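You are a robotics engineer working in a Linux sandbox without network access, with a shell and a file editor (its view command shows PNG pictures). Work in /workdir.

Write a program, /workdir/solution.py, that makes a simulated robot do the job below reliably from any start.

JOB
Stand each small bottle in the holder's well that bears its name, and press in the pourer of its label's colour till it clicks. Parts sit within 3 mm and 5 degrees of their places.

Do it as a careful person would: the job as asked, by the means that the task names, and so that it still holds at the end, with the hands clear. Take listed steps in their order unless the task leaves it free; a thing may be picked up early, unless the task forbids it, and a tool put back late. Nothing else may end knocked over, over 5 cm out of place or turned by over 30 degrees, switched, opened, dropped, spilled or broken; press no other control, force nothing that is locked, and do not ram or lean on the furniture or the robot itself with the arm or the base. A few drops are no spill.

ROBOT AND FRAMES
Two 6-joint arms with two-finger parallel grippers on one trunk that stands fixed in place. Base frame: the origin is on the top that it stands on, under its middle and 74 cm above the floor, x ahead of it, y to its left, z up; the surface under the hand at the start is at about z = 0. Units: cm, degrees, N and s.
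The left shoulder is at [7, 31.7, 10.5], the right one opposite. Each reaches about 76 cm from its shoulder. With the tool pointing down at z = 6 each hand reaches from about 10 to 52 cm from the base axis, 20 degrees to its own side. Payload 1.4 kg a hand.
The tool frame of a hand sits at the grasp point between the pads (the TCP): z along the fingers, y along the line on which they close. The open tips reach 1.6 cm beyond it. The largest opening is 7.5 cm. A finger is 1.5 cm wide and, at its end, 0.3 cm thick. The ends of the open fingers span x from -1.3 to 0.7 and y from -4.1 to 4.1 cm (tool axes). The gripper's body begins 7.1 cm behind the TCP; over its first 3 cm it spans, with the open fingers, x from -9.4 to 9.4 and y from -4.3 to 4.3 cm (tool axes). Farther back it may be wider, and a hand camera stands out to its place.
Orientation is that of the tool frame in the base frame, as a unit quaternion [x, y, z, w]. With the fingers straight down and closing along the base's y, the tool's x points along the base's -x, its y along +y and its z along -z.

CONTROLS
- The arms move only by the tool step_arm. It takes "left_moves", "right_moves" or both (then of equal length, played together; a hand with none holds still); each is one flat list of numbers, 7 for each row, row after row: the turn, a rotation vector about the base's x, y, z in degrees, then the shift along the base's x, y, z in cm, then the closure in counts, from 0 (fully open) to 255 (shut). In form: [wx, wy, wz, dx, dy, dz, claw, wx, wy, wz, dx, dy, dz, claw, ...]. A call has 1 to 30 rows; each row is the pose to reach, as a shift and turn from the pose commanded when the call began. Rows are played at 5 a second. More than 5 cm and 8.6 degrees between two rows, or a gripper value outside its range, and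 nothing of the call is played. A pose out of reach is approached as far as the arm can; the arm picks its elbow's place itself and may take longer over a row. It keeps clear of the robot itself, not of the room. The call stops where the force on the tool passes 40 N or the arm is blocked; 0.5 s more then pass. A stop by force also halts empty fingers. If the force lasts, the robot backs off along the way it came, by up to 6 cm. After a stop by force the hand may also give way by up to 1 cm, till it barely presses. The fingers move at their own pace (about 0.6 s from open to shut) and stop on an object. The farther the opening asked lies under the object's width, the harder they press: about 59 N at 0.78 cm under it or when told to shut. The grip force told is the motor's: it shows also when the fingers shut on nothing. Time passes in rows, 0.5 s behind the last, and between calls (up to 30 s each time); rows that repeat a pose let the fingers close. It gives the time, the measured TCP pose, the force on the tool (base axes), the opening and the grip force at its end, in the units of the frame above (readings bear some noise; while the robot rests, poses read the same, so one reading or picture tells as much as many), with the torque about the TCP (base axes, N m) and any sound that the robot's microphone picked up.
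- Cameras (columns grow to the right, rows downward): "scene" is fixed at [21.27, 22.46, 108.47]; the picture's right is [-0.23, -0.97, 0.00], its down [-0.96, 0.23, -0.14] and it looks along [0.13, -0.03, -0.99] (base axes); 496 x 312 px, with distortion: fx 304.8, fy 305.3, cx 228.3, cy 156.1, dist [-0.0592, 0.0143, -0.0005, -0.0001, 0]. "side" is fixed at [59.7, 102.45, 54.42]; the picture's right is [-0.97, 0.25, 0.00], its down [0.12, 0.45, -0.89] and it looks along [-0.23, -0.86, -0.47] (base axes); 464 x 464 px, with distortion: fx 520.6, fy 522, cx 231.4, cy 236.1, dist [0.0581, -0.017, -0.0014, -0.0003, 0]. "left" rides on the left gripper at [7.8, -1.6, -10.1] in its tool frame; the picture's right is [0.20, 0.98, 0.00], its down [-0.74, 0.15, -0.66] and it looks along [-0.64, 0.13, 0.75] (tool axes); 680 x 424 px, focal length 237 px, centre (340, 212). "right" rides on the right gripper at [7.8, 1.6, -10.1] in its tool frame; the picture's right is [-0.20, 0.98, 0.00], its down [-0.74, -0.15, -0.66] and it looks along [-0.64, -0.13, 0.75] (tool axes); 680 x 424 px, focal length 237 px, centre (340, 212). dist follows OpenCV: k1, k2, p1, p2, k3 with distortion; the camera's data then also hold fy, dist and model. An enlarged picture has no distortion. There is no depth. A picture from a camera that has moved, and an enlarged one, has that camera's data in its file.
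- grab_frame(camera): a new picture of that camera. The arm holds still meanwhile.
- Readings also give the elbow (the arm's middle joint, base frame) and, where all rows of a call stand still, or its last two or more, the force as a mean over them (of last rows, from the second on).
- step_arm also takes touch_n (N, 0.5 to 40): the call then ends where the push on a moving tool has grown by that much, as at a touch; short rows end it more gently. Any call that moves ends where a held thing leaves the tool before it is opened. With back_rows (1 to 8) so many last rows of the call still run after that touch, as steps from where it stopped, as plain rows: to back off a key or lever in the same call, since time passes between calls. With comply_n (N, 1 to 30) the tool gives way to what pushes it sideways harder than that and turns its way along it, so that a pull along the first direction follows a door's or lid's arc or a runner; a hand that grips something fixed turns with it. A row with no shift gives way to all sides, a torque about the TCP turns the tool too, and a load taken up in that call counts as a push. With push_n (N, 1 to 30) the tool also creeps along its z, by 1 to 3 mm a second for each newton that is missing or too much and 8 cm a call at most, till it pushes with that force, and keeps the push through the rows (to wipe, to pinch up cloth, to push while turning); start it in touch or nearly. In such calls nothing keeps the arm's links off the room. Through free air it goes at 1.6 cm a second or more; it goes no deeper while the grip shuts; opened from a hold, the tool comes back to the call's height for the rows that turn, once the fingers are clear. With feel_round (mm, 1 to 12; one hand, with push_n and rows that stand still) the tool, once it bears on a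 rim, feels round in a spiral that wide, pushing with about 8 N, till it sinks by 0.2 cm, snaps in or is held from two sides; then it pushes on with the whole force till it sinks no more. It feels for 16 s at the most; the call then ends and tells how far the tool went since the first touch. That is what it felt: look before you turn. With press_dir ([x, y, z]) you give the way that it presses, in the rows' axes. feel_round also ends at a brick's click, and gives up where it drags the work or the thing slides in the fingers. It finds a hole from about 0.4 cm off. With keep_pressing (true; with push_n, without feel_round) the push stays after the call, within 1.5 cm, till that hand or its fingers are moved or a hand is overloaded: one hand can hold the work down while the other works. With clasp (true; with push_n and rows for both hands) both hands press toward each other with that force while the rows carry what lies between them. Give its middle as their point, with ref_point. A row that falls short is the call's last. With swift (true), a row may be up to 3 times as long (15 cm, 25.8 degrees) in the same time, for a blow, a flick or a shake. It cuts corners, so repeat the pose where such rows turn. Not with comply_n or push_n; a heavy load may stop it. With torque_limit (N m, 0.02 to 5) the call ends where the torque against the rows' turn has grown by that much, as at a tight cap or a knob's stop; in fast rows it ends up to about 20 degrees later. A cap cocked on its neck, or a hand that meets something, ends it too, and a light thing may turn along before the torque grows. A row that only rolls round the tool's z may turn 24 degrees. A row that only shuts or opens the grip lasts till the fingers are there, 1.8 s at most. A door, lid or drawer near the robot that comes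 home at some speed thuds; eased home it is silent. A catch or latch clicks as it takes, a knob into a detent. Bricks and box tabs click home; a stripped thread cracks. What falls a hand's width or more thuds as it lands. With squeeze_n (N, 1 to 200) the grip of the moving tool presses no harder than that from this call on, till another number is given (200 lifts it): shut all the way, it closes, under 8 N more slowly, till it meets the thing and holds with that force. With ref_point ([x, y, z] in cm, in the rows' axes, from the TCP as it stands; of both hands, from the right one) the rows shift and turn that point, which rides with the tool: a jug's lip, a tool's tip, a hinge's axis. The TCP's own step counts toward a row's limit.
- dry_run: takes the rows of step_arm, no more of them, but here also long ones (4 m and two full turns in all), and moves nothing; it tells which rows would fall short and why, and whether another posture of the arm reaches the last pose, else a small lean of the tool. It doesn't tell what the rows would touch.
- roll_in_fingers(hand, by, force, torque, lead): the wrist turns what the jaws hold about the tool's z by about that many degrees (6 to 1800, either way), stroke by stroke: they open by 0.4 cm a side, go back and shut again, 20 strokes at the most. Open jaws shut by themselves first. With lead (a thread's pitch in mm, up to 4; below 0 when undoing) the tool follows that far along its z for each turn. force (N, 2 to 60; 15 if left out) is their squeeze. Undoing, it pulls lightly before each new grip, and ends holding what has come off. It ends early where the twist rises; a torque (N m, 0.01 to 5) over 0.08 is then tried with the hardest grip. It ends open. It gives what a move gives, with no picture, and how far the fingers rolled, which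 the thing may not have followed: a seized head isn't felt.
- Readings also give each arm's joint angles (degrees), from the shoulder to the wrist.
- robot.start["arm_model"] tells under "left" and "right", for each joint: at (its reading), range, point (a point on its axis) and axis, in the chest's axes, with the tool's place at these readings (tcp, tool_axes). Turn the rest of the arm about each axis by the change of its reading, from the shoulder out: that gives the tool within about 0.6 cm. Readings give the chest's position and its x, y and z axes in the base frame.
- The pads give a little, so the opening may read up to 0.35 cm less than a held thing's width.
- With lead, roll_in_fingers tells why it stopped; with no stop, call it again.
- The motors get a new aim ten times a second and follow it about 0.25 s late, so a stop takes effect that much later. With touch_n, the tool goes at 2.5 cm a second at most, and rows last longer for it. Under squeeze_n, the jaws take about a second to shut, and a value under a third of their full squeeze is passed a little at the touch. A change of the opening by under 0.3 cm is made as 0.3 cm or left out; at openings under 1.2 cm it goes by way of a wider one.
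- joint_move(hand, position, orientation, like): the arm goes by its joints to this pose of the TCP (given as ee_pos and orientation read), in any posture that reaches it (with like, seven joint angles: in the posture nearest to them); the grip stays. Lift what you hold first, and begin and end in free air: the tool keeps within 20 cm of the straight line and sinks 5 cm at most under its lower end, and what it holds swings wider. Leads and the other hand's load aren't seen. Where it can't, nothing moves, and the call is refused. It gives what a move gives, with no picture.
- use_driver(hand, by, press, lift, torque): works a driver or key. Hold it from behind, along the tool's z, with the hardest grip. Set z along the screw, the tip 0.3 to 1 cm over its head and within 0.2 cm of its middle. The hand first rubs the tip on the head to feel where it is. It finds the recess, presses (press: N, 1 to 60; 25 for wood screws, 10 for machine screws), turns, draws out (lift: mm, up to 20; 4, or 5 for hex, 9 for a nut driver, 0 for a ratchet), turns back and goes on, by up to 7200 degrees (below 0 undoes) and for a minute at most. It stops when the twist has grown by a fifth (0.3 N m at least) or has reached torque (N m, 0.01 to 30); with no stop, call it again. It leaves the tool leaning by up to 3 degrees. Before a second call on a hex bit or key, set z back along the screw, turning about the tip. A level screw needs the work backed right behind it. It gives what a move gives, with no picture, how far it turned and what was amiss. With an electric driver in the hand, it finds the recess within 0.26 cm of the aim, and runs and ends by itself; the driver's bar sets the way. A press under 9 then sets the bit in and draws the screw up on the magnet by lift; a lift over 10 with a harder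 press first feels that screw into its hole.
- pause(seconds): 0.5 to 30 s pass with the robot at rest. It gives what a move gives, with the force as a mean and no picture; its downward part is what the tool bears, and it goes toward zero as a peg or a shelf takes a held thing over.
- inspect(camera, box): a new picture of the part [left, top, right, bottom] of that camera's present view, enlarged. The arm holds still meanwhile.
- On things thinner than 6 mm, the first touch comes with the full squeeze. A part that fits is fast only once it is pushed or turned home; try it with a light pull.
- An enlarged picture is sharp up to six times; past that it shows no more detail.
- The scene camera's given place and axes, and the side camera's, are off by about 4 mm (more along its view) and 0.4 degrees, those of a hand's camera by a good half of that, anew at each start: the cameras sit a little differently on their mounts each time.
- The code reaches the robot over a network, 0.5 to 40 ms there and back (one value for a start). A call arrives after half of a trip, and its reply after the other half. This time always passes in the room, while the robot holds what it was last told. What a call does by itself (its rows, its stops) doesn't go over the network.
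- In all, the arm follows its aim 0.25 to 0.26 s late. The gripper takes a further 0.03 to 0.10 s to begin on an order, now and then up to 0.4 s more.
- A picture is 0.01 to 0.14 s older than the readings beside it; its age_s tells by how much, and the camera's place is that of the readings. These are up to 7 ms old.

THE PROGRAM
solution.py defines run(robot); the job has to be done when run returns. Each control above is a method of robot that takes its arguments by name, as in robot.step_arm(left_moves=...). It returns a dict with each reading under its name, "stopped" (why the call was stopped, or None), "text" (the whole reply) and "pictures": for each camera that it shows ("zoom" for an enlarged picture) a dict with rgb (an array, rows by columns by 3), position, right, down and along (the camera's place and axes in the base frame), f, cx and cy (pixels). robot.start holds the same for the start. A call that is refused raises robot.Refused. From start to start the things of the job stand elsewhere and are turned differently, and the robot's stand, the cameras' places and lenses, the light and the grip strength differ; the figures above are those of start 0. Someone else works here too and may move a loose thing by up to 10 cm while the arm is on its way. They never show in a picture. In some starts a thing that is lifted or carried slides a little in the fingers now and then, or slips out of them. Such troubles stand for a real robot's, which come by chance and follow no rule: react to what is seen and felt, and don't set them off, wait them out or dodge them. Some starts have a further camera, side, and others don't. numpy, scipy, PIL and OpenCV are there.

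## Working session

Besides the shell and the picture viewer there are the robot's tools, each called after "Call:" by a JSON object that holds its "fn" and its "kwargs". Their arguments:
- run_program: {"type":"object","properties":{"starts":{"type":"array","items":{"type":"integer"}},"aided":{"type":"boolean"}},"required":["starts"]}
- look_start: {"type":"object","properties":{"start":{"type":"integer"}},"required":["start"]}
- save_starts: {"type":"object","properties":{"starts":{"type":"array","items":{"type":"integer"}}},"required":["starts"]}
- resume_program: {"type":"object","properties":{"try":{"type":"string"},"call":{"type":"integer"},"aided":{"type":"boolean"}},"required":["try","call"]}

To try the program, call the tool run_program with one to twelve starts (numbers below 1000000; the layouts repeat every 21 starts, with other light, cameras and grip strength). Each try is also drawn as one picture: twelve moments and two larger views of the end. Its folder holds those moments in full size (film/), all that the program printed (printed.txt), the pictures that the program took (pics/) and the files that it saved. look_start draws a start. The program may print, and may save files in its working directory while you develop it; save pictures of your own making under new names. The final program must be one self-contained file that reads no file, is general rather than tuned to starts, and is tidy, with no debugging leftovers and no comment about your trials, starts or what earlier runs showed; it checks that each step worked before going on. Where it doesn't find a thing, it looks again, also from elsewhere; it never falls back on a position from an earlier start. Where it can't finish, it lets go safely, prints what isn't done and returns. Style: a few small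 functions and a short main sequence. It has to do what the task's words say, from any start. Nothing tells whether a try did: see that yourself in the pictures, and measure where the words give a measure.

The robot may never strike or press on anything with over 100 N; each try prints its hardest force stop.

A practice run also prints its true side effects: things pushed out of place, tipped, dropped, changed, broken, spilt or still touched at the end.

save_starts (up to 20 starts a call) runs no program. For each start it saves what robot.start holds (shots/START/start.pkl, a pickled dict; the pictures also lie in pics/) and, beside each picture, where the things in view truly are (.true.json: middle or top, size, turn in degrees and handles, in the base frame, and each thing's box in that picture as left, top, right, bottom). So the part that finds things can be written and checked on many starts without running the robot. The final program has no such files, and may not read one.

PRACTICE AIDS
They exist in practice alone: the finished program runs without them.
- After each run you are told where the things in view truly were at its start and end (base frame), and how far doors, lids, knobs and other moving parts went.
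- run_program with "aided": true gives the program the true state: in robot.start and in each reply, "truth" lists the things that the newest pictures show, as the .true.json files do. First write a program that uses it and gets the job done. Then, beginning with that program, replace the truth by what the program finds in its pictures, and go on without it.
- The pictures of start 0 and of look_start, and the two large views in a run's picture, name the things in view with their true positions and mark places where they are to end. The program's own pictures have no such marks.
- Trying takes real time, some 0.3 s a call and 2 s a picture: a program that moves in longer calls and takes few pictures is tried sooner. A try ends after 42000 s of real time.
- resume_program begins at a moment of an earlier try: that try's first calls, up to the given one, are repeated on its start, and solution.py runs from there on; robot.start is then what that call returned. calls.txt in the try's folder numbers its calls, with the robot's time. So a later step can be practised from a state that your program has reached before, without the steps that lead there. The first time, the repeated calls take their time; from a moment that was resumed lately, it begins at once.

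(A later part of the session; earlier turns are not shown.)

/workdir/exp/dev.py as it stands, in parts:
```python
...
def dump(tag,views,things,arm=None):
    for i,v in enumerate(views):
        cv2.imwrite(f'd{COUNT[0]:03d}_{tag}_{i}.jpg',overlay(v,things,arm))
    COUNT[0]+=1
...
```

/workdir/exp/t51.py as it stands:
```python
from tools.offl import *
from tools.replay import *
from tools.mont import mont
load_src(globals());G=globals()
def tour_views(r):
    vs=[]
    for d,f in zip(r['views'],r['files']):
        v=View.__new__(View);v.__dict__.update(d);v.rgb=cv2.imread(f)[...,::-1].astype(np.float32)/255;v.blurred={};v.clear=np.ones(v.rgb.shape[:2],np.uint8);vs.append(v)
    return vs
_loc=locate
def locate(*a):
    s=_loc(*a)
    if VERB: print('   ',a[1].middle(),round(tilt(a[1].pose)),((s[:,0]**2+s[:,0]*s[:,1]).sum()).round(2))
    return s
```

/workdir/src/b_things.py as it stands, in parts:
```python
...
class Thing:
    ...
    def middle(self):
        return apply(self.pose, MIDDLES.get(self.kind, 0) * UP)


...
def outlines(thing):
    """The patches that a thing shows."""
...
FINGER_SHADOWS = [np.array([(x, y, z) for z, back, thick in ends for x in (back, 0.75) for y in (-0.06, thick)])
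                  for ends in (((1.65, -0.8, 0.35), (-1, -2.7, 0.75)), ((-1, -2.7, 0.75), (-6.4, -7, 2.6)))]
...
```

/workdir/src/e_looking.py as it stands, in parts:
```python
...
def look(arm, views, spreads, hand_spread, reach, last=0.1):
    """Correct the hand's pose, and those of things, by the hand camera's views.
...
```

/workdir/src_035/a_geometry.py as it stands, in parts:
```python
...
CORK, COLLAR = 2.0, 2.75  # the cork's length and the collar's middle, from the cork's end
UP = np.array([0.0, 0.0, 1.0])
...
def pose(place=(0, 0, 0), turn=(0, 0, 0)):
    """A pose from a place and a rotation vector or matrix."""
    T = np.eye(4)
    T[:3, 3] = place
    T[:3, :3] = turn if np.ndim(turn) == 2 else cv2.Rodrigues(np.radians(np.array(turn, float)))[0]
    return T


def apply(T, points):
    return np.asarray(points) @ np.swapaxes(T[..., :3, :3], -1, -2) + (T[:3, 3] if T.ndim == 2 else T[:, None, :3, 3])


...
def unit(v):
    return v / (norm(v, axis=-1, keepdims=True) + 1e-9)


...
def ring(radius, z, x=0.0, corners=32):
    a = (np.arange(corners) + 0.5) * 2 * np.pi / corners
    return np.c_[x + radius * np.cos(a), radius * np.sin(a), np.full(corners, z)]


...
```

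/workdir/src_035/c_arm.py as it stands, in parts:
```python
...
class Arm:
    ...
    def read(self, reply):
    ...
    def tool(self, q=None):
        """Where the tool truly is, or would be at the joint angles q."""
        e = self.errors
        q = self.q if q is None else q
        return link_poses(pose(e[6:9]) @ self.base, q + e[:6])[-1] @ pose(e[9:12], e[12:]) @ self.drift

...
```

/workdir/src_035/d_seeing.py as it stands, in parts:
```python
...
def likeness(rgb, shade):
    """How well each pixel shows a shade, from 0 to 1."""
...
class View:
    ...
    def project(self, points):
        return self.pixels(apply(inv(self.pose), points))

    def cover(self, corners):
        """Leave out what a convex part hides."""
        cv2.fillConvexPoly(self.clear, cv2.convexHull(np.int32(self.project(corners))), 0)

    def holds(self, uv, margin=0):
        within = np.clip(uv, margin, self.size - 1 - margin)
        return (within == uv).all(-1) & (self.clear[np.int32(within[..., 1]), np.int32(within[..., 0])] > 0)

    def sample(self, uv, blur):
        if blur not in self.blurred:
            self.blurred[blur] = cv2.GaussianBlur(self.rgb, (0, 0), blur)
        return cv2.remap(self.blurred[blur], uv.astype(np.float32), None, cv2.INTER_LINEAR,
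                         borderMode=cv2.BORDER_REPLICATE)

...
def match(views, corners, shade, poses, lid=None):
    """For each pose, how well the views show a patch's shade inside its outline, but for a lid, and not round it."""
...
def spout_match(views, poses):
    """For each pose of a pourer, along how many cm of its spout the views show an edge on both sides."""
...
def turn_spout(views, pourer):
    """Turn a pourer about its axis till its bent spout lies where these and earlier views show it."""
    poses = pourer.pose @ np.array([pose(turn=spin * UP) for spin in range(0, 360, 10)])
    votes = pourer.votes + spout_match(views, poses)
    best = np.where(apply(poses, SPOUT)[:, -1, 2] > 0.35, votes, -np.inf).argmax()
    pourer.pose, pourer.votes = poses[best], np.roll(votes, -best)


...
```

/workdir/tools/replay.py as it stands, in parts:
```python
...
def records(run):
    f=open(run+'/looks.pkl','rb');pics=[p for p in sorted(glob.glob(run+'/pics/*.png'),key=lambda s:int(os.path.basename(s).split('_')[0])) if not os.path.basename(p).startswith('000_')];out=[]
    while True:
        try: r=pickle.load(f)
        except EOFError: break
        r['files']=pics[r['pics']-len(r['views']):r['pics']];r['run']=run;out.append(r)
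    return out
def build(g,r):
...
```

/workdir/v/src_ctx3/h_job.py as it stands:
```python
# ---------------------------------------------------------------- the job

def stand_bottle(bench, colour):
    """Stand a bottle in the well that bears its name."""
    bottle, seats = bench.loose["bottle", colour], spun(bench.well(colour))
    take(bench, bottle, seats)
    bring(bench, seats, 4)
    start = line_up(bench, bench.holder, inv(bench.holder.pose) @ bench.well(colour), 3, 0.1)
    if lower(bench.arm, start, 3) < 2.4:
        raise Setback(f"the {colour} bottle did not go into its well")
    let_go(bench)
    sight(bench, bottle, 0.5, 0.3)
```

```bash
cd /workdir; cat > exp/t71.py <<'E'
exec(open('exp/t51.py').read().split('_loc=locate')[0])
import glob
out=[]
for run in sorted(glob.glob('runs/04*')+glob.glob('runs/036_*')):
    if not os.path.exists(run+'/looks.pkl'): continue
    for r in records(run):
        if r['by']!='refine' or r['args'][1]<.7: continue
        a,vs,sp=None,None,None
        k=[(k,p,c,s) for k,p,c,s,l in r['things'] if k=='pourer' and s[0]>=.5 and apply(p,COLLAR*UP)[2]<2]
        if not k: continue
        T=[t for t in r['truth'] or [] if t['name']==k[0][2]+' pourer']
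        if not T or abs(T[0]['tilt']-90)>30: continue
        a,vs,sp=build(G,r)
        for view, corners, side in itertools.product(vs, FINGER_SHADOWS, (-1, 1)):
            view.cover(apply(a.tool(), (corners + [0, a.opening / 2, 0]) * [1, side, 1]))
        sh=look(a,vs,sp,*r['args'])[0];p=[t for t in sp if t.kind=='pourer' and t.colour==k[0][2]][0]
        if sh[p].max(0)[0]<.35: continue
        q=Thing('pourer',p.pose@pose(2*COLLAR*UP,(180,0,0)),p.colour)
        for x in(p,q): turn_spout(vs,x)
        y=np.radians(T[0]['yaw']);ax=np.array([np.sin(y),-np.cos(y),0])
        d=np.array(T[0]['centre'])-p.middle()
        good=d@p.pose[:3,2]>0
        P=np.array([p.pose,q.pose] if good else [q.pose,p.pose]);cork=outlines(p)[1].corners[::3]
        ins=sum((likeness(v.sample(v.project(apply(P,np.r_[ring(.35,.4,corners=6),ring(.35,1,corners=6),ring(.35,1.5,corners=6)])),.7),'dark')*v.holds(v.project(apply(P,np.r_[ring(.35,.4,corners=6),ring(.35,1,corners=6),ring(.35,1.5,corners=6)])))).mean(1) for v in vs)
        end=abs(unit(p.middle()-vs[0].pose[:3,3])@p.pose[:3,2])
        out.append((run[5:],r['id'],good,d@p.pose[:3,2],end,match(vs,cork,'dark',P),spout_match(vs,P),ins,sh[p].max(0)))
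pickle.dump(out,open('exp/flip.pkl','wb'))
print(len(out))
for o in out:
    if not o[2] or o[5][0]-o[5][1]<.1 or o[7][0]-o[7][1]<.3: print(o[0],o[1],o[2],round(o[3],1),round(o[4],2),*o[5:])
E
timeout 570 python3 - < exp/t71.py | cut -c1-130 | head -70
```

```text
261
036_start100 20 True 1.4 0.57 [0.04 0.04] [5.04 0.04] [0.81 0.78] [0.9 0.4]
036_start100 23 True 1.6 0.57 [0.05 0.01] [5.55 0.44] [0.71 0.8 ] [0.9  0.42]
036_start79 20 False -0.2 0.58 [0.11 0.06] [0.55 4.98] [0.86 0.73] [0.91 0.39]
036_start79 24 True 0.3 0.57 [0.05 0.11] [3.03 0.38] [0.73 0.78] [0.89 0.39]
036_start79 48 False -0.2 0.56 [0.   1.84] [ 0.38 -0.12] [0.22 1.98] [0.84 0.79]
036_start79 75 False -0.5 0.12 [0.07 1.95] [-0.35  1.38] [0.64 2.  ] [0.69 0.99]
036_start79 105 False -0.2 0.1 [0.07 1.96] [0.07 0.77] [0.63 1.99] [0.83 0.91]
036_start85 23 False -0.4 0.31 [0.07 0.57] [0.77 2.44] [0.58 1.32] [0.8 0.6]
036_start85 29 True 2.7 0.69 [0.31 0.23] [4.33 0.11] [0.35 1.03] [0.9  0.33]
036_start85 32 True 0.2 0.69 [0.1 0. ] [5.36 1.02] [0.33 0.57] [0.89 0.37]
036_start85 36 False -0.2 0.72 [0.   1.19] [-0.22 -0.33] [0.03 2.  ] [0.83 0.55]
036_start85 63 False -0.3 0.09 [0.11 1.95] [0.17 1.13] [0.5 2. ] [0.83 0.96]
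036_start85 97 False -0.3 0.09 [0.09 1.98] [-0.03  2.55] [0.49 2.  ] [0.83 1.  ]
036_start92 58 True 1.3 0.49 [0.11 0.1 ] [ 3.95 -0.03] [0.96 0.57] [0.92 0.42]
036_start92 64 True 0.5 0.52 [0.1  0.02] [ 5.16 -0.39] [0.94 0.37] [0.91 0.5 ]
036_start94 24 False -0.4 0.25 [0.05 0.85] [-0.33  3.46] [0.36 1.33] [0.74 0.62]
036_start94 29 False -0.3 0.03 [0.02 1.94] [-0.83  3.21] [0.41 1.97] [0.7  0.96]
036_start94 34 False -0.1 0.59 [0.01 1.55] [ 0.03 -0.12] [0.13 1.99] [0.84 0.54]
036_start94 60 False -0.4 0.1 [0.05 1.98] [0.02 2.18] [0.52 2.  ] [0.73 0.96]
036_start94 71 False -0.4 0.06 [0.03 1.99] [-0.3  0.4] [0.42 2.  ] [0.72 0.99]
036_start94 80 False -0.3 0.08 [0.03 2.  ] [0.52 1.85] [0.21 2.  ] [0.92 1.  ]
036_start95 29 True 1.7 0.55 [0.22 0.01] [3.45 0.51] [0.87 0.63] [0.77 0.42]
036_start95 30 True 1.4 0.45 [0.08 0.  ] [5.55 0.26] [1.08 0.3 ] [0.9 0.5]
036_start97 20 True 0.6 0.58 [0.19 0.01] [5.13 0.36] [0.62 0.45] [0.9  0.42]
036_start97 24 True 1.6 0.69 [0.21 0.  ] [4.77 0.47] [0.27 0.16] [0.75 0.26]
036_start97 25 True 1.7 0.69 [0.22 0.  ] [5.24 0.25] [0.28 0.13] [0.78 0.26]
036_start97 29 True 1.5 0.63 [0.37 0.  ] [3.98 1.11] [0.41 0.31] [0.87 0.35]
036_start97 30 True 0.9 0.63 [0.17 0.  ] [ 4.99 -0.23] [0.46 0.23] [0.73 0.37]
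036_start97 34 True 1.4 0.1 [0.05 0.  ] [ 0.48 -2.11] [0.47 0.03] [0.5  0.14]
036_start97 35 True 1.1 0.74 [0.12 0.03] [4.98 0.21] [0.13 0.48] [0.91 0.29]
036_start97 39 True 1.7 0.82 [0. 0.] [1.91 0.28] [0.   0.41] [0.8  0.19]
036_start98 20 True 1.7 0.67 [0. 0.] [ 4.16 -0.16] [0.06 0.84] [0.78 0.17]
036_start98 24 False -1.8 0.81 [0. 0.] [0.73 0.21] [0.   0.28] [0.88 0.02]
036_start98 71 False -2.1 0.11 [0.96 0.05] [3.59 0.56] [1.9 0.5] [0.65 0.35]
036_start98 95 False -0.8 0.06 [0.89 0.12] [ 2.39 -0.21] [1.74 0.47] [0.69 0.1 ]
036_start99 20 False -0.7 0.58 [0.06 0.08] [-0.15  5.39] [0.83 0.81] [0.91 0.45]
036_start99 24 True 1.8 0.53 [0.01 0.14] [4.12 0.67] [0.87 0.82] [0.89 0.2 ]
036_start99 35 False -0.0 0.8 [0.   0.36] [0.67 1.93] [0.01 2.  ] [0.76 0.33]
040_start101 32 True 1.9 0.57 [0.08 0.05] [2.98 0.34] [0.72 0.62] [0.91 0.4 ]
040_start102 19 True 1.5 0.69 [0.02 0.  ] [4.74 0.1 ] [0.32 0.66] [0.9  0.33]
040_start102 23 True 1.9 0.7 [0.14 0.03] [ 3.11 -0.05] [0.27 0.72] [0.91 0.32]
040_start102 29 True 1.5 0.58 [0.05 0.01] [ 4.37 -0.16] [0.78 0.51] [0.9  0.42]
040_start102 33 True 1.6 0.54 [0.05 0.01] [3.78 0.34] [0.93 0.25] [0.89 0.31]
040_start103 24 True 0.6 0.69 [0.26 0.03] [4.15 0.19] [0.24 0.38] [0.91 0.28]
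040_start103 28 True 1.2 0.66 [0.21 0.  ] [2.8 0.5] [0.39 0.43] [0.76 0.39]
040_start103 29 True 1.2 0.72 [0.08 0.  ] [2.81 0.15] [0.23 0.6 ] [0.9  0.29]
040_start103 32 True 1.3 0.7 [0.26 0.  ] [2.96 0.03] [0.3  0.77] [0.91 0.39]
040_start103 33 True 1.2 0.7 [0.14 0.  ] [3.38 0.51] [0.25 0.5 ] [0.85 0.33]
040_start103 37 True 1.2 0.68 [0.41 0.01] [3.23 1.48] [0.33 0.45] [0.91 0.36]
040_start105 35 False -1.5 0.43 [0.13 0.16] [ 2.99 -0.04] [1.12 0.45] [0.89 0.06]
040_start105 77 False -1.6 0.23 [0.52 0.08] [ 1.94 -0.3 ] [1.66 0.25] [0.65 0.17]
040_start105 109 False -1.5 0.13 [0.69 0.03] [3.92 1.36] [1.64 0.21] [0.58 0.37]
040_start106 23 True 0.8 0.32 [0.26 0.2 ] [ 3.29 -0.33] [1.42 0.82] [0.66 0.5 ]
040_start106 28 True 1.2 0.7 [0.16 0.11] [ 4.31 -0.4 ] [0.31 1.12] [0.91 0.33]
040_start106 32 True 1.8 0.69 [0.02 0.  ] [5.1 0.3] [0.33 0.41] [0.9  0.37]
040_start107 25 True 0.6 0.73 [0.01 0.  ] [4.32 0.52] [0.12 0.37] [0.7  0.29]
040_start107 29 True 2.5 0.69 [0.26 0.  ] [3.23 0.35] [0.31 0.47] [0.9  0.37]
040_start108 20 True 1.8 0.6 [0.02 0.16] [ 2.38 -0.08] [0.57 0.65] [0.9  0.38]
040_start108 23 True 2.0 0.64 [0.1  0.01] [ 5.22 -0.07] [0.44 0.5 ] [0.91 0.33]
040_start108 29 True 1.5 0.68 [0.02 0.  ] [ 2.9  -0.27] [0.42 0.81] [0.8  0.37]
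040_start108 32 True 2.0 0.66 [0.08 0.  ] [4.78 0.84] [0.45 0.52] [0.91 0.32]
040_start110 20 True 1.1 0.65 [0.26 0.02] [5.14 0.63] [0.43 0.41] [0.9  0.35]
040_start110 23 True 1.0 0.58 [0.09 0.07] [5.32 0.26] [0.76 0.65] [0.88 0.4 ]
040_start111 22 True 1.5 0.81 [0. 0.] [1.14 0.33] [0.   0.23] [0.91 0.13]
040_start111 30 True 1.2 0.5 [0.1  0.01] [5.69 0.2 ] [0.9  0.14] [0.91 0.45]
040_start113 25 False -1.5 0.46 [0.2  0.35] [5.12 0.64] [1.04 0.72] [0.9  0.15]
040_start113 35 True 1.1 0.72 [0.04 0.  ] [ 2.57 -0.17] [0.22 0.56] [0.69 0.28]
040_start113 36 True 1.1 0.83 [0. 0.] [2.76 1.54] [0.   0.51] [0.72 0.18]
040_start113 39 True 1.8 0.84 [0. 0.] [ 3.47 -0.08] [0.   0.27] [0.9  0.17]
```

```bash
cd /workdir; wc -l src/*.py; cat src/g_moves.py
```

```text
   88 src/a_geometry.py
  108 src/b_things.py
  293 src/c_arm.py
  313 src/d_seeing.py
  119 src/e_looking.py
  115 src/f_bench.py
  287 src/g_moves.py
  177 src/h_job.py
 1500 total
# ---------------------------------------------------------------- taking and setting down

BACK = {"bottle": 8, "pourer": 6}  # how far the hand stands off before and after a hold
WEIGHT = {"bottle": 3, "pourer": 0.2}
PLAY = {"bottle": 0.1, "pourer": 0.08}  # how well a thing is lined up with its place
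MARGINS = {"bottle": (1.05,), "pourer": (1.1, 0.6, 0.3)}  # between an open finger and the thing

# A way to hold a thing: a round part's pose in the thing's frame and in the tool's, its width, and a cost.
Grip = namedtuple("Grip", "part held width cost")


def pourer_grips(part, depth, width, cost, rolls=(0, 180)):
    """At a roll of 0 the camera is on the cork's side."""
    return [Grip(part, pose(depth * UP) @ inv(leaning((0, 0, 0), 0, lean, roll)), width, cost + abs(lean - 70) / 40)
            for roll in rolls for lean in (70, 30, 40, 50, 60, 80, 90, 100, 110, 120, 130)]


BOTTLE_GRIPS = [Grip(pose(height * UP), inv(leaning((0, 0, 0), 0, lean)), width, cost + abs(lean - 28) / 40)
                for height, width, cost in ((6.6, 5.4, 0), (11, 2.5, 2)) for lean in (28, 12, 20, 36, 44, 52, 60, 68)]
FALLEN_GRIPS = [Grip(pose(height * UP), inv(leaning((0, 0, 0), 0, lean, roll)), width, cost + abs(lean - 52) / 40)
                for height, width, cost in ((5, 5.4, 0), (6.6, 5.4, 0.3), (11, 2.5, 6)) for roll in (180, 0)
                for lean in (52, 44, 60, 68, 90, 105, 120)]
SPOUT_ROOT, SPOUT_END = pose((0.25, 0, 5.2), (0, 16, 0)), pose((0.8, 0, 6.6), (0, 28, 0))
CORK_IN_SIGHT = pourer_grips(pose(COLLAR * UP), 0.6, 3, 0, [0]) + pourer_grips(pose(COLLAR * UP), 1.1, 3, 1, [0])
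POURER_GRIPS = (CORK_IN_SIGHT + pourer_grips(pose(COLLAR * UP), 0.6, 3, 0, [180])
                + pourer_grips(pose(COLLAR * UP), 1.1, 3, 1, [180]) + pourer_grips(pose(0.9 * UP), 1.0, 1.5, 2)
                + pourer_grips(SPOUT_ROOT, 0.4, 0.7, 3.2) + pourer_grips(SPOUT_ROOT, 0.9, 0.7, 4)
                + pourer_grips(SPOUT_END, 0.4, 0.6, 3.7) + pourer_grips(SPOUT_END, 1.0, 0.6, 4.5)
                + pourer_grips(SPOUT_END, 1.3, 0.6, 9))
ASTRIDE = [Grip(pose(6.1 * UP), pose((0, aside, 0)) @ inv(leaning((0, 0, 0), 0, lean, roll)), 1.2 + 2 * abs(aside),
                abs(lean - 10) / 5 + 4 * abs(aside))  # the tips are 1 cm over the collar
           for aside in (0, -0.55, 0.55) for lean in (4, 10, 16, 22, 28, 36) for roll in range(-90, 91, 30)]
Grasp = namedtuple("Grasp", "cost grip tool opening", defaults=(np.inf, None, None, None))


def spun(T, angles=range(0, 360, 10)):
    """Poses of a round thing turned about its axis; at 0 its x points as far down as it can."""
    y = unit(np.cross(T[:3, 2], [0.02, 0, -1]))
    return pose(T[:3, 3], np.c_[np.cross(y, T[:3, 2]), y, T[:3, 2]]) @ np.array([pose(turn=a * UP) for a in angles])


def appraise(arm, tools, kind, opening, things):
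    """A cost for each tool pose at which the hand is to take or leave a thing; infinite where it cannot."""
    ways = [tools @ pose(-back * UP) for back in (0, 1, 3, BACK[kind])] + [raised(tools, 2), raised(tools, 4)]
    qs = np.array([arm.solve(way) for way in ways])
    costs, able = np.full(len(tools), np.inf), (slack(qs) > -2).all(0) & (np.abs(qs - qs[0]).max((0, 2)) < 50)
    able[able] = arm.clearance(qs[0, able], [TABLE], opening) > 0.15
    if able.any():
        qs = qs[:, able]
        room = arm.clearance(qs.reshape(-1, 6), things, opening).reshape(len(ways), -1).min(0)
        strain = (2 * ramp(slack(qs[0]), 12, 0) + 4 * ramp(slack(qs).min(0), 6, -2)
                  + (qs[0, :, 4] / 50) ** 2 + (qs[0, :, 5] / 120) ** 2)
        costs[able] = np.where(room > -0.25, 1.5 * ramp(room, 2, 0) + 8 * ramp(room, 0.5, -0.25) + strain, np.inf)
    return costs


def choose_grasp(arm, thing, grips, others, destinations=None, inertia=0):
    """The best way to take a thing so that it can be left at one of the destinations.

    inertia is the cost of turning the hand away from where it stands.
    """
    best, margins = Grasp(), MARGINS[thing.kind]
    for grip in sorted(grips, key=lambda grip: grip.cost):
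        if grip.cost >= best.cost:
            break
        tools = spun(thing.pose @ grip.part) @ inv(grip.held)
        tools = tools[arm.clearance(arm.solve(tools), [thing], grip.width + 2 * margins[-1]) > 0.05]
        if not len(tools):
            continue
        costs = np.array([appraise(arm, tools, thing.kind, grip.width + 2 * margin, others) for margin in margins])
        costs = np.maximum(costs, costs[-1]) + 0.5 / np.array(margins)[:, None]  # they need room to shut, too
        costs += inertia * (np.degrees(Rotation.from_matrix((inv(arm.tool()) @ tools)[:, :3, :3]).magnitude()) > 15)
        margin, tool = np.unravel_index(costs.argmin(), costs.shape)
        cost, held = grip.cost + costs.min(), inv(tools[tool]) @ thing.pose
        if cost < best.cost and destinations is not None:
            cost += appraise(arm, destinations @ inv(held), thing.kind, grip.width + 2, others).min()
        if cost < best.cost and all(arm.admits(tools[tool] @ pose(-back * UP)) for back in (0, BACK[thing.kind])):
            best = Grasp(cost, grip, tools[tool], grip.width + 2 * margins[margin])
    return best


def rest_on(holder, pourer, view):
    """A picture tells depth poorly: shift a pourer along the view, and tip it, till it is out of the wood."""
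    points, radii = np.r_[SPOUT, [0.6 * UP]], np.r_[SPOUT_RADII[:, 0], 0.7]
    ray = unit(view.pose[:3, 3] - pourer.middle())

    def changed(x):
        return moved(pourer, np.r_[0.3 * x[0] * ray, 4 * np.cross(ray, x[1:])])

    def misses(x):
        return np.r_[x, 20 * np.minimum(distance(holder, apply(changed(x), points)) - radii, 0)]

    pourer.pose = changed(least_squares(misses, np.zeros(4)).x)


def refine(bench, thing, spread):
    """Correct a thing's pose, its neighbours' and the hand's by a look; gives the views and its outlines' shares."""
    arm, spreads = bench.arm, {bench.holder: None}
    for other in bench.loose.values():
        if distance(other, thing.middle()) < 6:
            spreads[other] = (0.1, 0.1, 0.03, 0.1, 0.1, 0.1) if bench.placed(other) else (0.3, 0.3, 0.03, 0.1, 0.1, 2)
    if thing.kind == "bottle":
        spreads[thing] = (spread, spread, 0.03, 0.5, 0.5, 0.1 + spread * tilt(thing.pose) / 9)
    elif bench.placed(thing):
        spreads[thing] = (0.1, 0.1, 0.4, 3, 3, 0.1)
    elif thing.middle()[2] < 2:
        spreads[thing] = (spread, spread, 0.03, 0.5, 0.5, 10 * spread)
    else:
        spreads[thing] = (spread, spread, 0.15, 2, 2, 0.1 + tilt(thing.pose) / 10)
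    views = hand_views(arm, (thing.middle(), spread + (6.5 if thing.kind == "bottle" else 4.5)))
    for view, corners, side in itertools.product(views, FINGER_SHADOWS, (-1, 1)):
        view.cover(apply(arm.tool(), (corners + [0, arm.opening / 2, 0]) * [1, side, 1]))
    return views, look(arm, views, spreads, (0.25, 0.4), 1.5 * spread)[0][thing].max(0)


def sight(bench, thing, spread):
    """Look at a thing from close by, and seek it round about if it does not fit; gives the views."""
    placed = bench.placed(thing)
    views, (body, end) = refine(bench, thing, spread)
    if not placed and (body < 0.35 or thing.kind == "pourer" and end < 0.7 and spread > 0.3):
        places = GRID[norm((GRID - thing.middle())[..., :2], axis=-1) < (12 if body < 0.35 else 2)]
        rival, sureness = SPOTTERS[thing.kind](views, thing.colour, places, bench.around(thing, TABLE))
        if sureness > 0.15 and (body < 0.35 or np.diff(pourer_match(views + bench.views, thing.colour,
                                                                    np.array([thing.pose, rival.pose]))) > 0.5):
            thing.pose, thing.votes = rival.pose, 0
            views, (body, end) = refine(bench, thing, 0.5)
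    if body < 0.35:
        raise Setback(f"the {thing} is not where it was")
    if thing.kind == "pourer":
        rest_on(bench.holder, thing, views[0])
    return views


def reach_for(bench, thing, grips, destinations=None):
    """Put the open fingers round a thing, looking at it again on the way; gives the grip."""
    arm, stand_off = bench.arm, pose(-BACK[thing.kind] * UP)
    for attempt in range(5):
        _, grip, tool, opening = choose_grasp(arm, thing, grips, bench.around(thing, TABLE), destinations, attempt)
        if not grip:
            raise NoWay(f"there is no way to reach the {thing}")
        arm.grip(opening)
        miss = gap(arm.tool(), tool @ stand_off)
        if attempt and norm(miss[:3]) < 3 and norm(miss[3:]) < 16:
            break
        travel(arm, arm.solve(tool @ stand_off), bench.around())
        expected, views = thing.pose, sight(bench, thing, 0.7)
        if thing.kind == "pourer":
            turn_spout(views, thing)
        if attempt and norm(gap(expected, thing.pose) * [1, 1, 1, 0.04, 0.04, 0.04]) < 0.6:
            break
    else:
        raise Setback(f"the hand found no good stand at the {thing}")
    arm.glide(tool @ pose(-2.5 * UP), 1.2)
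    arm.settle(tool @ pose(-2.5 * UP), 0.25, 2)
    sight(bench, thing, 0.3)
    planned, tool = tool, aligned(tool @ grip.held, thing.pose @ grip.part) @ inv(grip.held)
    if norm(gap(planned, tool) * [1, 1, 1, 0.1, 0.1, 0.1]) > 1.3:
        raise Setback(f"the {thing} has moved")
    tight = opening - grip.width < 2
    for back in (2.5, 1.7, 0.9, 0) if tight else (2.5, 0):
        arm.settle(tool @ pose(-back * UP), 0.1 if tight else 0.2, 4)
    return grip


def take(bench, thing, grips, destinations):
    """Grip a thing and lift it."""
    arm = bench.arm
    grips = [grip._replace(cost=grip.cost + 1.5 * bench.misses[str(thing), grip.width]) for grip in grips]
    grip = reach_for(bench, thing, grips, destinations)
    arm.grip(0)
    if arm.opening < 0.2 or abs(arm.opening - grip.width) > 0.6:
        bench.misses[str(thing), grip.width] += 1
        raise Setback(f"the fingers missed the {thing}")
    thing.pose = inv(arm.tool()) @ thing.pose
    thing.pose[1, 3] -= (thing.pose @ grip.part)[1, 3]
    arm.load, arm.burden = thing, WEIGHT[thing.kind]
    arm.glide(raised(arm.tool(), 4), 1)


def bring(bench, destinations, height, tolls=0):
    """Bring the load to hover over the best of the destinations, and give that one."""
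    arm, load = bench.arm, bench.arm.load
    costs = appraise(arm, raised(destinations, 0.4) @ inv(load.pose), load.kind, arm.opening + 2, bench.around(TABLE))
    costs += tolls + norm((destinations - arm.held())[:, :2, 3], axis=1) / 40
    if not np.isfinite(costs.min()):
        raise Setback(f"the {load} cannot be brought to its place as it is held")
    goal = raised(destinations[costs.argmin()], height) @ inv(load.pose)
    if load.kind == "bottle" and tilt(arm.held()) < 30:
        carry(arm, goal, bench.around())
    else:
        travel(arm, arm.solve(goal), bench.around())
    return destinations[costs.argmin()]


def watch(bench, host, reach):
    """See how the load lies in the fingers, and where it is to go in; tells whether both were seen."""
    arm, load, before = bench.arm, bench.arm.load, bench.arm.load.pose
    doubt = 0.1 if host and host.kind == "bottle" else 0.3  # a level view tells depth worse than the joints do
    spreads = {bench.holder: None, load: doubt * np.array([1, 0.25, 1, 4, 6, 4])}
    if host:
        spreads.setdefault(host, (0.05, 0.05, 0.02, 0.2, 0.2, 0.01))
    views = hand_views(arm, (apply(arm.held(), 5 * UP), 7) if load.kind == "bottle" else (apply(arm.held(), -UP), 5.5))
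    shares = look(arm, views, spreads, (doubt, 2 * doubt), reach)[0]
    if shares[load].max() < 0.3:
        load.pose = before
    return min(shares[thing].max() for thing in (load, host or load)) >= 0.3


def line_up(bench, host, hover, within):
    """Hold the load at a pose in the host's frame, as the camera shows it; gives that pose in the base frame."""
    arm = bench.arm
    for attempt in range(6):
        if not watch(bench, host, 0.4 if attempt else 1.0) and not watch(bench, host, 1.5):
            raise Setback(f"the {arm.load} or its place is not seen")
        goal = aligned(arm.held(), host.pose @ hover)
        miss = gap(arm.held(), goal)
        if attempt and norm(miss * [1, 1, 0.3, 0.04, 0.04, 0]) < within * (1 + attempt / 4):
            break
        if norm(miss[:3]) > 0.7:
            arm.glide(goal @ inv(arm.load.pose), 1)
        arm.settle(goal, 0.7 * within, 4)
    return goal


def lower(arm, start, depth, forces=()):
    """Lower the load from the pose start till it bears on something, and urge it on; gives how far it went."""
    for down in np.arange(0.4, depth + 1.3, 0.4):
        arm.settle(raised(start, -down), 0, 1, 0)
        gone = (start - arm.held())[2, 3]
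        if gone > depth or down - gone > 0.6:
            break
    for force in forces:
        if gone < depth - 0.3:
            arm.bear(arm.solve(raised(start, -gone - 0.1) @ inv(arm.load.pose)), force)
            gone = (start - arm.held())[2, 3]
    return gone


def feed(bench, host, home, depth, enough):
    """Lower the load by depth into its home in the host, or till only enough is left, and let go of it.

    The camera is least sure along its view, so that is where the hand feels for the opening.
    """
    arm, load = bench.arm, bench.arm.load
    along = unit(apply(inv(host.pose) @ arm.tool(), arm.lens[:3, 3]) - home[:3, 3]) * [-1, -1, 0]
    for offset in (-0.05, 0.25, -0.35, 0.55, -0.65):
        start = line_up(bench, host, pose(depth * UP + offset * unit(along)) @ home, PLAY[load.kind])
        if lower(arm, start, depth - 0.1, (3, 5, 6, 6)) > depth - enough:
            arm.bear(arm.q, 0)
            watch(bench, host, 0.6)
            x, y, z = (arm.held() - host.pose @ home)[:3, 3]
            if np.hypot(x, y) < 0.9 and z < enough:
                return let_go(bench, raised(host.pose @ home, z if load.kind == "pourer" else 0))
        arm.burden = WEIGHT[load.kind]
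        arm.glide(raised(start, 0.3) @ inv(load.pose), 0.5)
    raise Setback(f"the {load} did not go in")


def let_go(bench, place):
    """Open the fingers, draw the hand back and see that the load stays at its place."""
    arm, load = bench.arm, bench.arm.load
    arm.bear(arm.q, 0)
    load.pose, arm.load = aligned(arm.held(), place), None
    arm.grip(min(arm.opening + 2.2, FULL_OPENING))
    arm.glide(arm.tool() @ pose(-BACK[load.kind] * UP))
    sight(bench, load, 0.5)


def free_places(bench, thing, lying):
    """Poses in which a thing can be left on the table, and what it will cost to take it from there."""
    arm, others = bench.arm, bench.around(thing, TABLE) + bench.full_wells()
    rest, grip, yaws, size = {("pourer", True): (LYING["pourer"], CORK_IN_SIGHT[0], (-85, 0, 85), 4.5),
                              ("bottle", True): (LYING["bottle"], FALLEN_GRIPS[0], (-100, 180, 100), 8),
                              ("bottle", False): (pose(), BOTTLE_GRIPS[0], (-85, 0, 85), 4.5)}[thing.kind, lying]
    spots = apply(bench.holder.pose, cuboid(range(-39, 40, 3), range(-21, 16, 3), [0]))
    ahead = unit((spots - arm.base[:3, 3])[:, :2]) @ unit((bench.holder.pose - arm.base)[:2, 3])
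    spots = spots[(ahead > 0.35) & (norm(spots, axis=1) > 19) & (norm((spots - arm.base[:3, 3])[:, :2], axis=1) > 20)]
    room = np.min([distance(other, spots + UP) for other in others], 0) - size
    poses = np.array([pose(spot, (heading_of(arm, spot) + yaw) * UP) @ rest for spot in spots for yaw in yaws])
    costs = appraise(arm, poses @ grip.part @ inv(grip.held), thing.kind, grip.width + 2.2, others).reshape(-1, 3)
    costs += np.where(room > 0, 5 * ramp(room, 5.5, 0) + norm(spots - thing.pose[:3, 3], axis=1) / 40, np.inf)[:, None]
    best = [3 * spot + way for way in range(3) for spot in np.argsort(costs[:, way])[:6] if costs[spot, way] < np.inf]
    if not best:
        raise NoWay("there is no free place on the table")
    return np.concatenate([spun(T, range(0, 360, 15)) for T in poses[best]]), np.repeat(costs.ravel()[best], 24)
```

```bash
cd /workdir; cat src/h_job.py; cat tools/build.sh; cat tools/sum.sh
```

```text
# ---------------------------------------------------------------- the job

def set_aside(bench, thing, lying=False):
    """Leave a thing at a free place on the table; a bottle upright, unless it is to lie."""
    arm, (places, costs) = bench.arm, free_places(bench, thing, lying or thing.kind == "pourer")
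    if not arm.load:
        grips = POURER_GRIPS if thing.kind == "pourer" else FALLEN_GRIPS if fallen(thing) else BOTTLE_GRIPS
        take(bench, thing, grips, places)
    drops = (0, 0.8, 1.6)
    place = bring(bench, np.concatenate([raised(places, drop) for drop in drops]), 3,
                  np.concatenate([costs + 6 * drop for drop in drops]))
    watch(bench, None, 1.0)
    start = aligned(arm.held(), raised(place, 1))
    arm.glide(start @ inv(thing.pose), 1)
    lower(arm, start, 0.8)
    thing.votes = 0
    let_go(bench, raised(place, places[0, 2, 3] - place[2, 3]))


def turn_round(bench, bottle):
    """Lay a fallen bottle with its mouth toward the arm, which can then stand it up."""
    set_aside(bench, bottle, lying=True)


def stand(bench, bottle):
    """Stand a bottle in the well that bears its name."""
    well = bench.well(bottle.colour)
    take(bench, bottle, BOTTLE_GRIPS, spun(well))
    bring(bench, spun(well), 4)
    feed(bench, bench.holder, inv(bench.holder.pose) @ well, HOLDER_TOP - WELL_FLOOR + 0.6, 0.7)


def insert(bench, pourer):
    """Put a pourer's cork into its bottle."""
    bottle = bench.loose["bottle", pourer.colour]
    bottle.pose = bench.well(bottle.colour)
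    take(bench, pourer, CORK_IN_SIGHT, spun(bottle.pose @ SEAT))
    bring(bench, spun(bottle.pose @ SEAT), CORK + 2)
    feed(bench, bottle, SEAT, CORK + 0.4, 1.2)


def press(bench, pourer):
    """Press on a pourer's collar, on both sides of its spout, a little harder each time till it clicks."""
    arm, seat = bench.arm, bench.loose["bottle", pourer.colour].pose @ SEAT
    grip = reach_for(bench, pourer, ASTRIDE)
    arm.grip(grip.width + 0.2)
    touch = pose(apply(seat, 5.1 * UP), arm.tool()[:3, :3]) @ pose(-grip.held[:3, 3])
    arm.glide(touch, 0.5)
    q = arm.solve(raised(touch, -0.2))
    for force in range(6, 43, 4):
        arm.bear(q, force)
        if bench.clicked(pourer):
            break
    arm.bear(q, 0)
    pourer.pose = aligned(pourer.pose, seat)
    arm.glide(raised(touch, 1))
    arm.grip(grip.width + 2.2)
    arm.glide(arm.tool() @ pose(-5 * UP))
    if not bench.clicked(pourer):
        raise Setback(f"the {pourer} did not click")
    sight(bench, pourer, 0.4)
    pourer.pose = aligned(pourer.pose, seat)


def awkward(bench, pourer):
    """Whether a pourer is in a well, or is much better set aside than taken straight to its bottle."""
    arm, others, seats = bench.arm, bench.around(pourer, TABLE), spun(bench.well(pourer.colour) @ SEAT)
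    if bench.in_well(pourer):
        return True
    straight = choose_grasp(arm, pourer, CORK_IN_SIGHT, others + bench.full_wells(), seats).cost
    return straight > 5 and straight >= choose_grasp(arm, pourer, POURER_GRIPS, others).cost + 4


def open_steps(bench):
    """The steps that are worth trying now, the most fitting first."""
    parts = [thing for thing in bench.loose.values() if thing.kind != "block"]
    astray = [thing for thing in parts if not bench.placed(thing)]
    for thing in astray:
        if awkward(bench, thing) if thing.kind == "pourer" else bench.in_well(thing):
            yield set_aside, thing
    for thing in parts:
        if thing not in astray:
            if thing.kind == "pourer" and not bench.clicked(thing):
                yield press, thing
            continue
        if fallen(thing):
            yield from ((set_aside, thing), (turn_round, thing))
        elif thing.kind == "bottle" and not any(bench.in_well(other, [thing.colour]) for other in astray):
            yield stand, thing
        if thing.kind == "pourer" and bench.placed(bench.loose.get(("bottle", thing.colour))):
            yield insert, thing
        for other in sorted(astray, key=lambda other: distance(other, thing.middle()))[1:]:
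            if distance(other, thing.middle()) < 8:
                yield set_aside, other


def back_out(bench):
    """Leave what is still held at a free place, or at least on what is under it, and draw the open hand back."""
    arm = bench.arm
    if arm.load and arm.opening > 0.2 and "left the tool" not in str(arm.reply["stopped"]):
        with suppress(Setback):
            arm.glide(raised(arm.tool(), 2.5), 1)
        for lying in (False, False, True):
            with suppress(Setback):
                if arm.load:
                    return set_aside(bench, arm.load, lying and tilt(arm.held()) > 45)
        with suppress(Setback):
            if arm.load and arm.opening > 0.2:
                lower(arm, arm.held(), 20)
    if arm.load:
        arm.load.pose, arm.load = arm.held(), None
    with suppress(Setback):
        arm.bear(arm.q, 0)
    with suppress(Setback):
        arm.grip(min(arm.opening + 3.5, FULL_OPENING))
    for _ in range(2):
        with suppress(Setback):
            arm.glide(arm.tool() @ pose(-3 * UP))


def recover(bench, doubted):
    """After a setback: get the hand empty and clear, and look at everything anew."""
    for _ in range(3):
        back_out(bench)
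        with suppress(Setback):
            return bench.survey(doubted)
    raise Setback("the hand cannot get clear to look round")


def advance(bench, tries):
    """Do the first open step that can be done; tells whether there was one."""
    for step, thing in open_steps(bench):
        if tries[step, str(thing)] < 5:
            try:
                step(bench, thing)
            except NoWay:
                continue
            except Setback as setback:
                print(f"Setback: {setback}.")
                bench.patience -= 1
                recover(bench, thing)
            tries[step, str(thing)] += 1
            return True
    return False


def undone(bench):
    """What is still missing from the job."""
    for colour in COLOURS:
        bottle, pourer = (bench.loose.get((kind, colour)) for kind in ("bottle", "pourer"))
        if not bench.placed(bottle):
            yield f"the {colour} bottle is not in its well"
        if not (bench.placed(pourer) and bench.clicked(pourer)):
            yield f"the {colour} pourer has not clicked into its bottle"


def work(bench):
    """Look round and do what can be done, three times at most; then raise the hand."""
    for _ in range(3):
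        tries = Counter()
        bench.survey()
        while bench.patience and advance(bench, tries):
            pass
        if not (bench.patience and any(undone(bench))):
            break
    travel(bench.arm, lookout(bench.arm, heading_of(bench.arm, bench.holder.pose[:3, 3])), bench.around())


def run(robot):
    bench = Bench(robot)
    try:
        bench.prepare()
        work(bench)
    except Setback as setback:
        print(f"Stopped: {setback}.")
    for lack in undone(bench):
        print(f"Not done: {lack}.")
#!/bin/bash
# build.sh [extra files...]  -> solution.py
cd /workdir; cat src/*.py "$@" > solution.py; python3 -m py_compile solution.py && wc -l solution.py
#!/bin/bash
# sum.sh run... : one line per step
for d in "$@"; do echo "#### $d"; grep '^>> \(set_aside\|turn_round\|stand\|insert\|press\|back_out\)\|^!! \(set_aside\|turn_round\|stand\|insert\|press\|back_out\)\|^<< lower\|^== \|heard' $d/log.txt | sed 's/^<< lower [0-9.]*s \(.\{4\}\).*/ \1/; s/^== survey \([0-9]*s\).*/ [survey \1]/; s/^[0-9].*heard.: \(.*\)}/ \1/; s/^!! [a-z_]* / !!/; s/ pourer/P/g; s/ bottle/B/g' | cut -c1-110 | tr -d '\n' | sed 's/>>/ |/g'; echo; done
```

```bash
cd /workdir; cat src/a_geometry.py src/b_things.py
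```

```text
"""Stand four bottles in their named wells and press a pourer of the same colour into each.

Lengths are in cm and angles in degrees. A pose is a 4 x 4 matrix in the base frame.
"""
import itertools
from collections import Counter, namedtuple
from contextlib import suppress
from dataclasses import dataclass

import cv2
import numpy as np
from numpy.linalg import inv, norm
from scipy.optimize import least_squares
from scipy.sparse.csgraph import dijkstra
from scipy.spatial.transform import Rotation

COLOURS = ("blue", "orange", "green", "red")  # in the leaflet's order
WELLS = (-12.75, -4.25, 4.25, 12.75)
HOLDER_TOP, WELL_FLOOR, WELL_RADIUS = 3.4, 1.0, 2.8
BLOCK_TOP = 2.8
MOUTH = 11.8  # above the bottle's foot
CORK, COLLAR = 2.0, 2.75  # the cork's length and the collar's middle, from the cork's end
UP = np.array([0.0, 0.0, 1.0])
RANDOM = np.random.default_rng(0)


class Setback(Exception):
    """A step did not work out; it can be tried anew after another look."""


class NoWay(Setback):
    """A step cannot be begun as things stand; nothing has been touched."""


# ---------------------------------------------------------------- geometry

def pose(place=(0, 0, 0), turn=(0, 0, 0)):
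    """A pose from a place and a rotation vector or matrix."""
    T = np.eye(4)
    T[:3, 3] = place
    T[:3, :3] = turn if np.ndim(turn) == 2 else cv2.Rodrigues(np.radians(np.array(turn, float)))[0]
    return T


def apply(T, points):
    return np.asarray(points) @ np.swapaxes(T[..., :3, :3], -1, -2) + (T[:3, 3] if T.ndim == 2 else T[:, None, :3, 3])


def nudged(T, change):
    """T, shifted by change[:3] and turned about its own origin by change[3:]."""
    return pose(T[:3, 3] + change[:3], change[3:]) @ pose(turn=T[:3, :3])


def gap(A, B):
    """The change that takes pose A to pose B."""
    return np.r_[B[:3, 3] - A[:3, 3], Rotation.from_matrix(B[:3, :3] @ A[:3, :3].T).as_rotvec(degrees=True)]


def raised(T, height):
    return pose(height * UP) @ T


def aligned(T, goal):
    """The pose with goal's place and axis that is turned least from T."""
    return pose(goal[:3, 3], Rotation.align_vectors([goal[:3, 2]], [T[:3, 2]])[0].as_matrix() @ T[:3, :3])


def unit(v):
    return v / (norm(v, axis=-1, keepdims=True) + 1e-9)


def tilt(T):
    return np.degrees(np.arccos(np.clip(T[2, 2], -1, 1)))


def ramp(x, low, high):
    return np.clip((x - low) / (high - low), 0, 1)


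def ring(radius, z, x=0.0, corners=32):
    a = (np.arange(corners) + 0.5) * 2 * np.pi / corners
    return np.c_[x + radius * np.cos(a), radius * np.sin(a), np.full(corners, z)]


def cuboid(xs, ys, zs):
    return np.array(list(itertools.product(xs, ys, zs)), float)


# ---------------------------------------------------------------- things

@dataclass(eq=False)
class Thing:
    kind: str
    pose: np.ndarray
    colour: object = None  # for the holder, the colours of its four name labels
    votes: object = 0  # for a pourer, what speaks for each turn of its spout, in steps of 10 degrees

    def __str__(self):
        return f"{self.colour} {self.kind}"

    def middle(self):
        return apply(self.pose, MIDDLES.get(self.kind, 0) * UP)


SEAT = pose((MOUTH - CORK) * UP)  # of a pourer, in its bottle's frame
LYING = {"pourer": pose((-COLLAR, 0, 1.5), (0, 90, 0)), "bottle": pose((-4.7, 0, 2.72), (0, 90, 0))}
TABLE = Thing("level", pose())
CROWD = Thing("level", pose(MOUTH * UP))  # above it, nothing is in the way that has yet to be found


# A convex part of one shade. Its form is "solid", "hole" (the shade is round it), or one that is given by two
# rings: "drum", or "band" if its ends are of another shade.
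Patch = namedtuple("Patch", "corners shade form roughness", defaults=("solid", 0))


def outlines(thing):
    """The patches that a thing shows."""
    c = thing.colour
    if thing.kind == "bottle":
        return [Patch(np.r_[ring(2.73, 2.5), ring(2.73, 6.85)], c, "band"),
                Patch(np.r_[ring(1.28, 9.52), ring(1.28, 10.8)], c, "drum")]
    if thing.kind == "pourer":
        return [Patch(np.r_[ring(1.48, 2.04), ring(1.48, 3.46)], c, "drum", 0.05),
                Patch(np.r_[ring(0.58, 0.0), ring(0.615, 0.25), ring(0.615, CORK)], "dark")]
    if thing.kind == "block":
        return [Patch(cuboid((-10, 10), (-2.5, 2.5), (0, BLOCK_TOP)), "slate")]
    if thing.kind == "fingers":
        return [Patch(FINGER * [1, side, 1], "slate") for side in (-1, 1)]
    if thing.kind == "leaflet":
        return [Patch(np.array([[x, y, z] for x in (-21, 21) for y, z in ((0, 0.3), (15.1, 26.5))]), "paper")]
    patches = []
    for x, label, ends in zip(WELLS, c, ((-17.5, -8.5), (-8.5, 0), (0, 8.5), (8.5, 17.5))):
        patches += [Patch(cuboid((x - 3.6, x + 3.6), (-5.7, -3.6), [HOLDER_TOP]), label),
                    Patch(cuboid(ends, (-6, 4), [HOLDER_TOP]), "wood"),
                    Patch(ring(WELL_RADIUS, HOLDER_TOP - 0.25, x), "wood", "hole")]
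    return patches


def fallen(thing):
    return thing.kind == "bottle" and tilt(thing.pose) > 45


def moved(thing, change):
    """A thing's pose after a shift and a turn about its middle."""
    middle = pose(MIDDLES.get(thing.kind, 0) * UP)
    return nudged(thing.pose @ middle, change) @ inv(middle)


MIDDLES = {"pourer": COLLAR, "bottle": 6}
FINGER = np.array([(0.6, 3.76, 1.5), (0.6, 4, 1.45), (0.65, 4.41, -1), (-0.8, 3.76, 1.2), (-4.15, 3.76, -3.5)])
FINGER_SHADOWS = [np.array([(x, y, z) for z, back, thick in ends for x in (back, 0.75) for y in (-0.06, thick)])
                  for ends in (((1.65, -0.8, 0.35), (-1, -2.7, 0.75)), ((-1, -2.7, 0.75), (-6.4, -7, 2.6)))]
SPOUT = np.c_[[0, 0, 0.08, 0.22, 0.38, 0.55, 0.85, 1.12, 1.36], np.zeros(9), np.linspace(4.1, 7.7, 9)]
SPOUT_RADII = np.linspace(0.42, 0.26, 9)[:, None]
RESTS = (  # a pourer's collar height and tilt: on the table, in a well, on the block or holder, in a bottle
    (1.5, 90), (1.7, 118), (1.65, 66), (2.65, 68), (3.65, 0), (4.6, 90), (13.6, 0), (15, 0))
BALLS = {  # x, y, z, radius: stand-ins for a carried thing
    "bottle": np.array([[0, 0, 6.5, 2.9], [0, 0, 3, 2.9], [0, 0, 10.7, 1.5]]
                       + [[*p, 0.8] for p in ring(2.0, 0.8, corners=8)]),
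    "pourer": np.array([[0, 0, 0.7, 0.75], [0, 0, COLLAR, 1.5], [0, 0, 4.7, 0.6], [0.5, 0, 6.3, 0.6],
                        [1.3, 0, 7.6, 0.5]])}


def solid(local, middle, half):
    """Distance of points from a box (three half sizes) or an upright cylinder (radius, half height)."""
    d = np.abs(local - middle)
    if len(half) == 2:
        d = np.stack([np.hypot(d[..., 0], d[..., 1]), d[..., 2]], -1)
    d = d - half
    return norm(np.maximum(d, 0), axis=-1) + np.minimum(d.max(-1), 0)


def distance(thing, points):
    """Distance of points from a thing's surface."""
    p = apply(inv(thing.pose), points)
    if thing.kind == "bottle":
        return np.min([solid(p, (0, 0, 4.2), (2.75, 4.2)), solid(p, (0, 0, 8.6), (2.0, 0.4)),
                       solid(p, (0, 0, 10), (1.3, 1.8))], axis=0)
    if thing.kind == "pourer":
        return np.min([solid(p, (0, 0, 1), (0.77, 1)), solid(p, (0, 0, COLLAR), (1.5, 0.75))]
                      + [norm(p - point, axis=-1) - 0.45 for point in SPOUT[::2]], axis=0)
    if thing.kind == "block":
        return solid(p, (0, 0, 1.4), (10, 2.5, 1.4))
    if thing.kind == "leaflet":
        return np.minimum(solid(apply(pose(turn=(30, 0, 0)), p), (0, 10, 15), (21.5, 10.3, 16)), 16 - p[..., 1])
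    if thing.kind == "level":
        return p[..., 2]
    if thing.kind == "pole":
        return np.minimum(solid(p, (0, 0, 5), (4.8, 5)), solid(p, (-1.5, 0, 50), (3.5, 50)))
    if thing.kind == "arm":
        return solid(p, (18, 0, 25), (28, 7, 25))
    off_well = np.hypot(np.abs(np.abs(p[..., 0]) - 8.5) - 4.25, p[..., 1])
    hollow = np.minimum(WELL_RADIUS - off_well, p[..., 2] - WELL_FLOOR)
    return np.maximum(solid(p, (0, -1, 0), (17.5, 5, HOLDER_TOP)), hollow)
```

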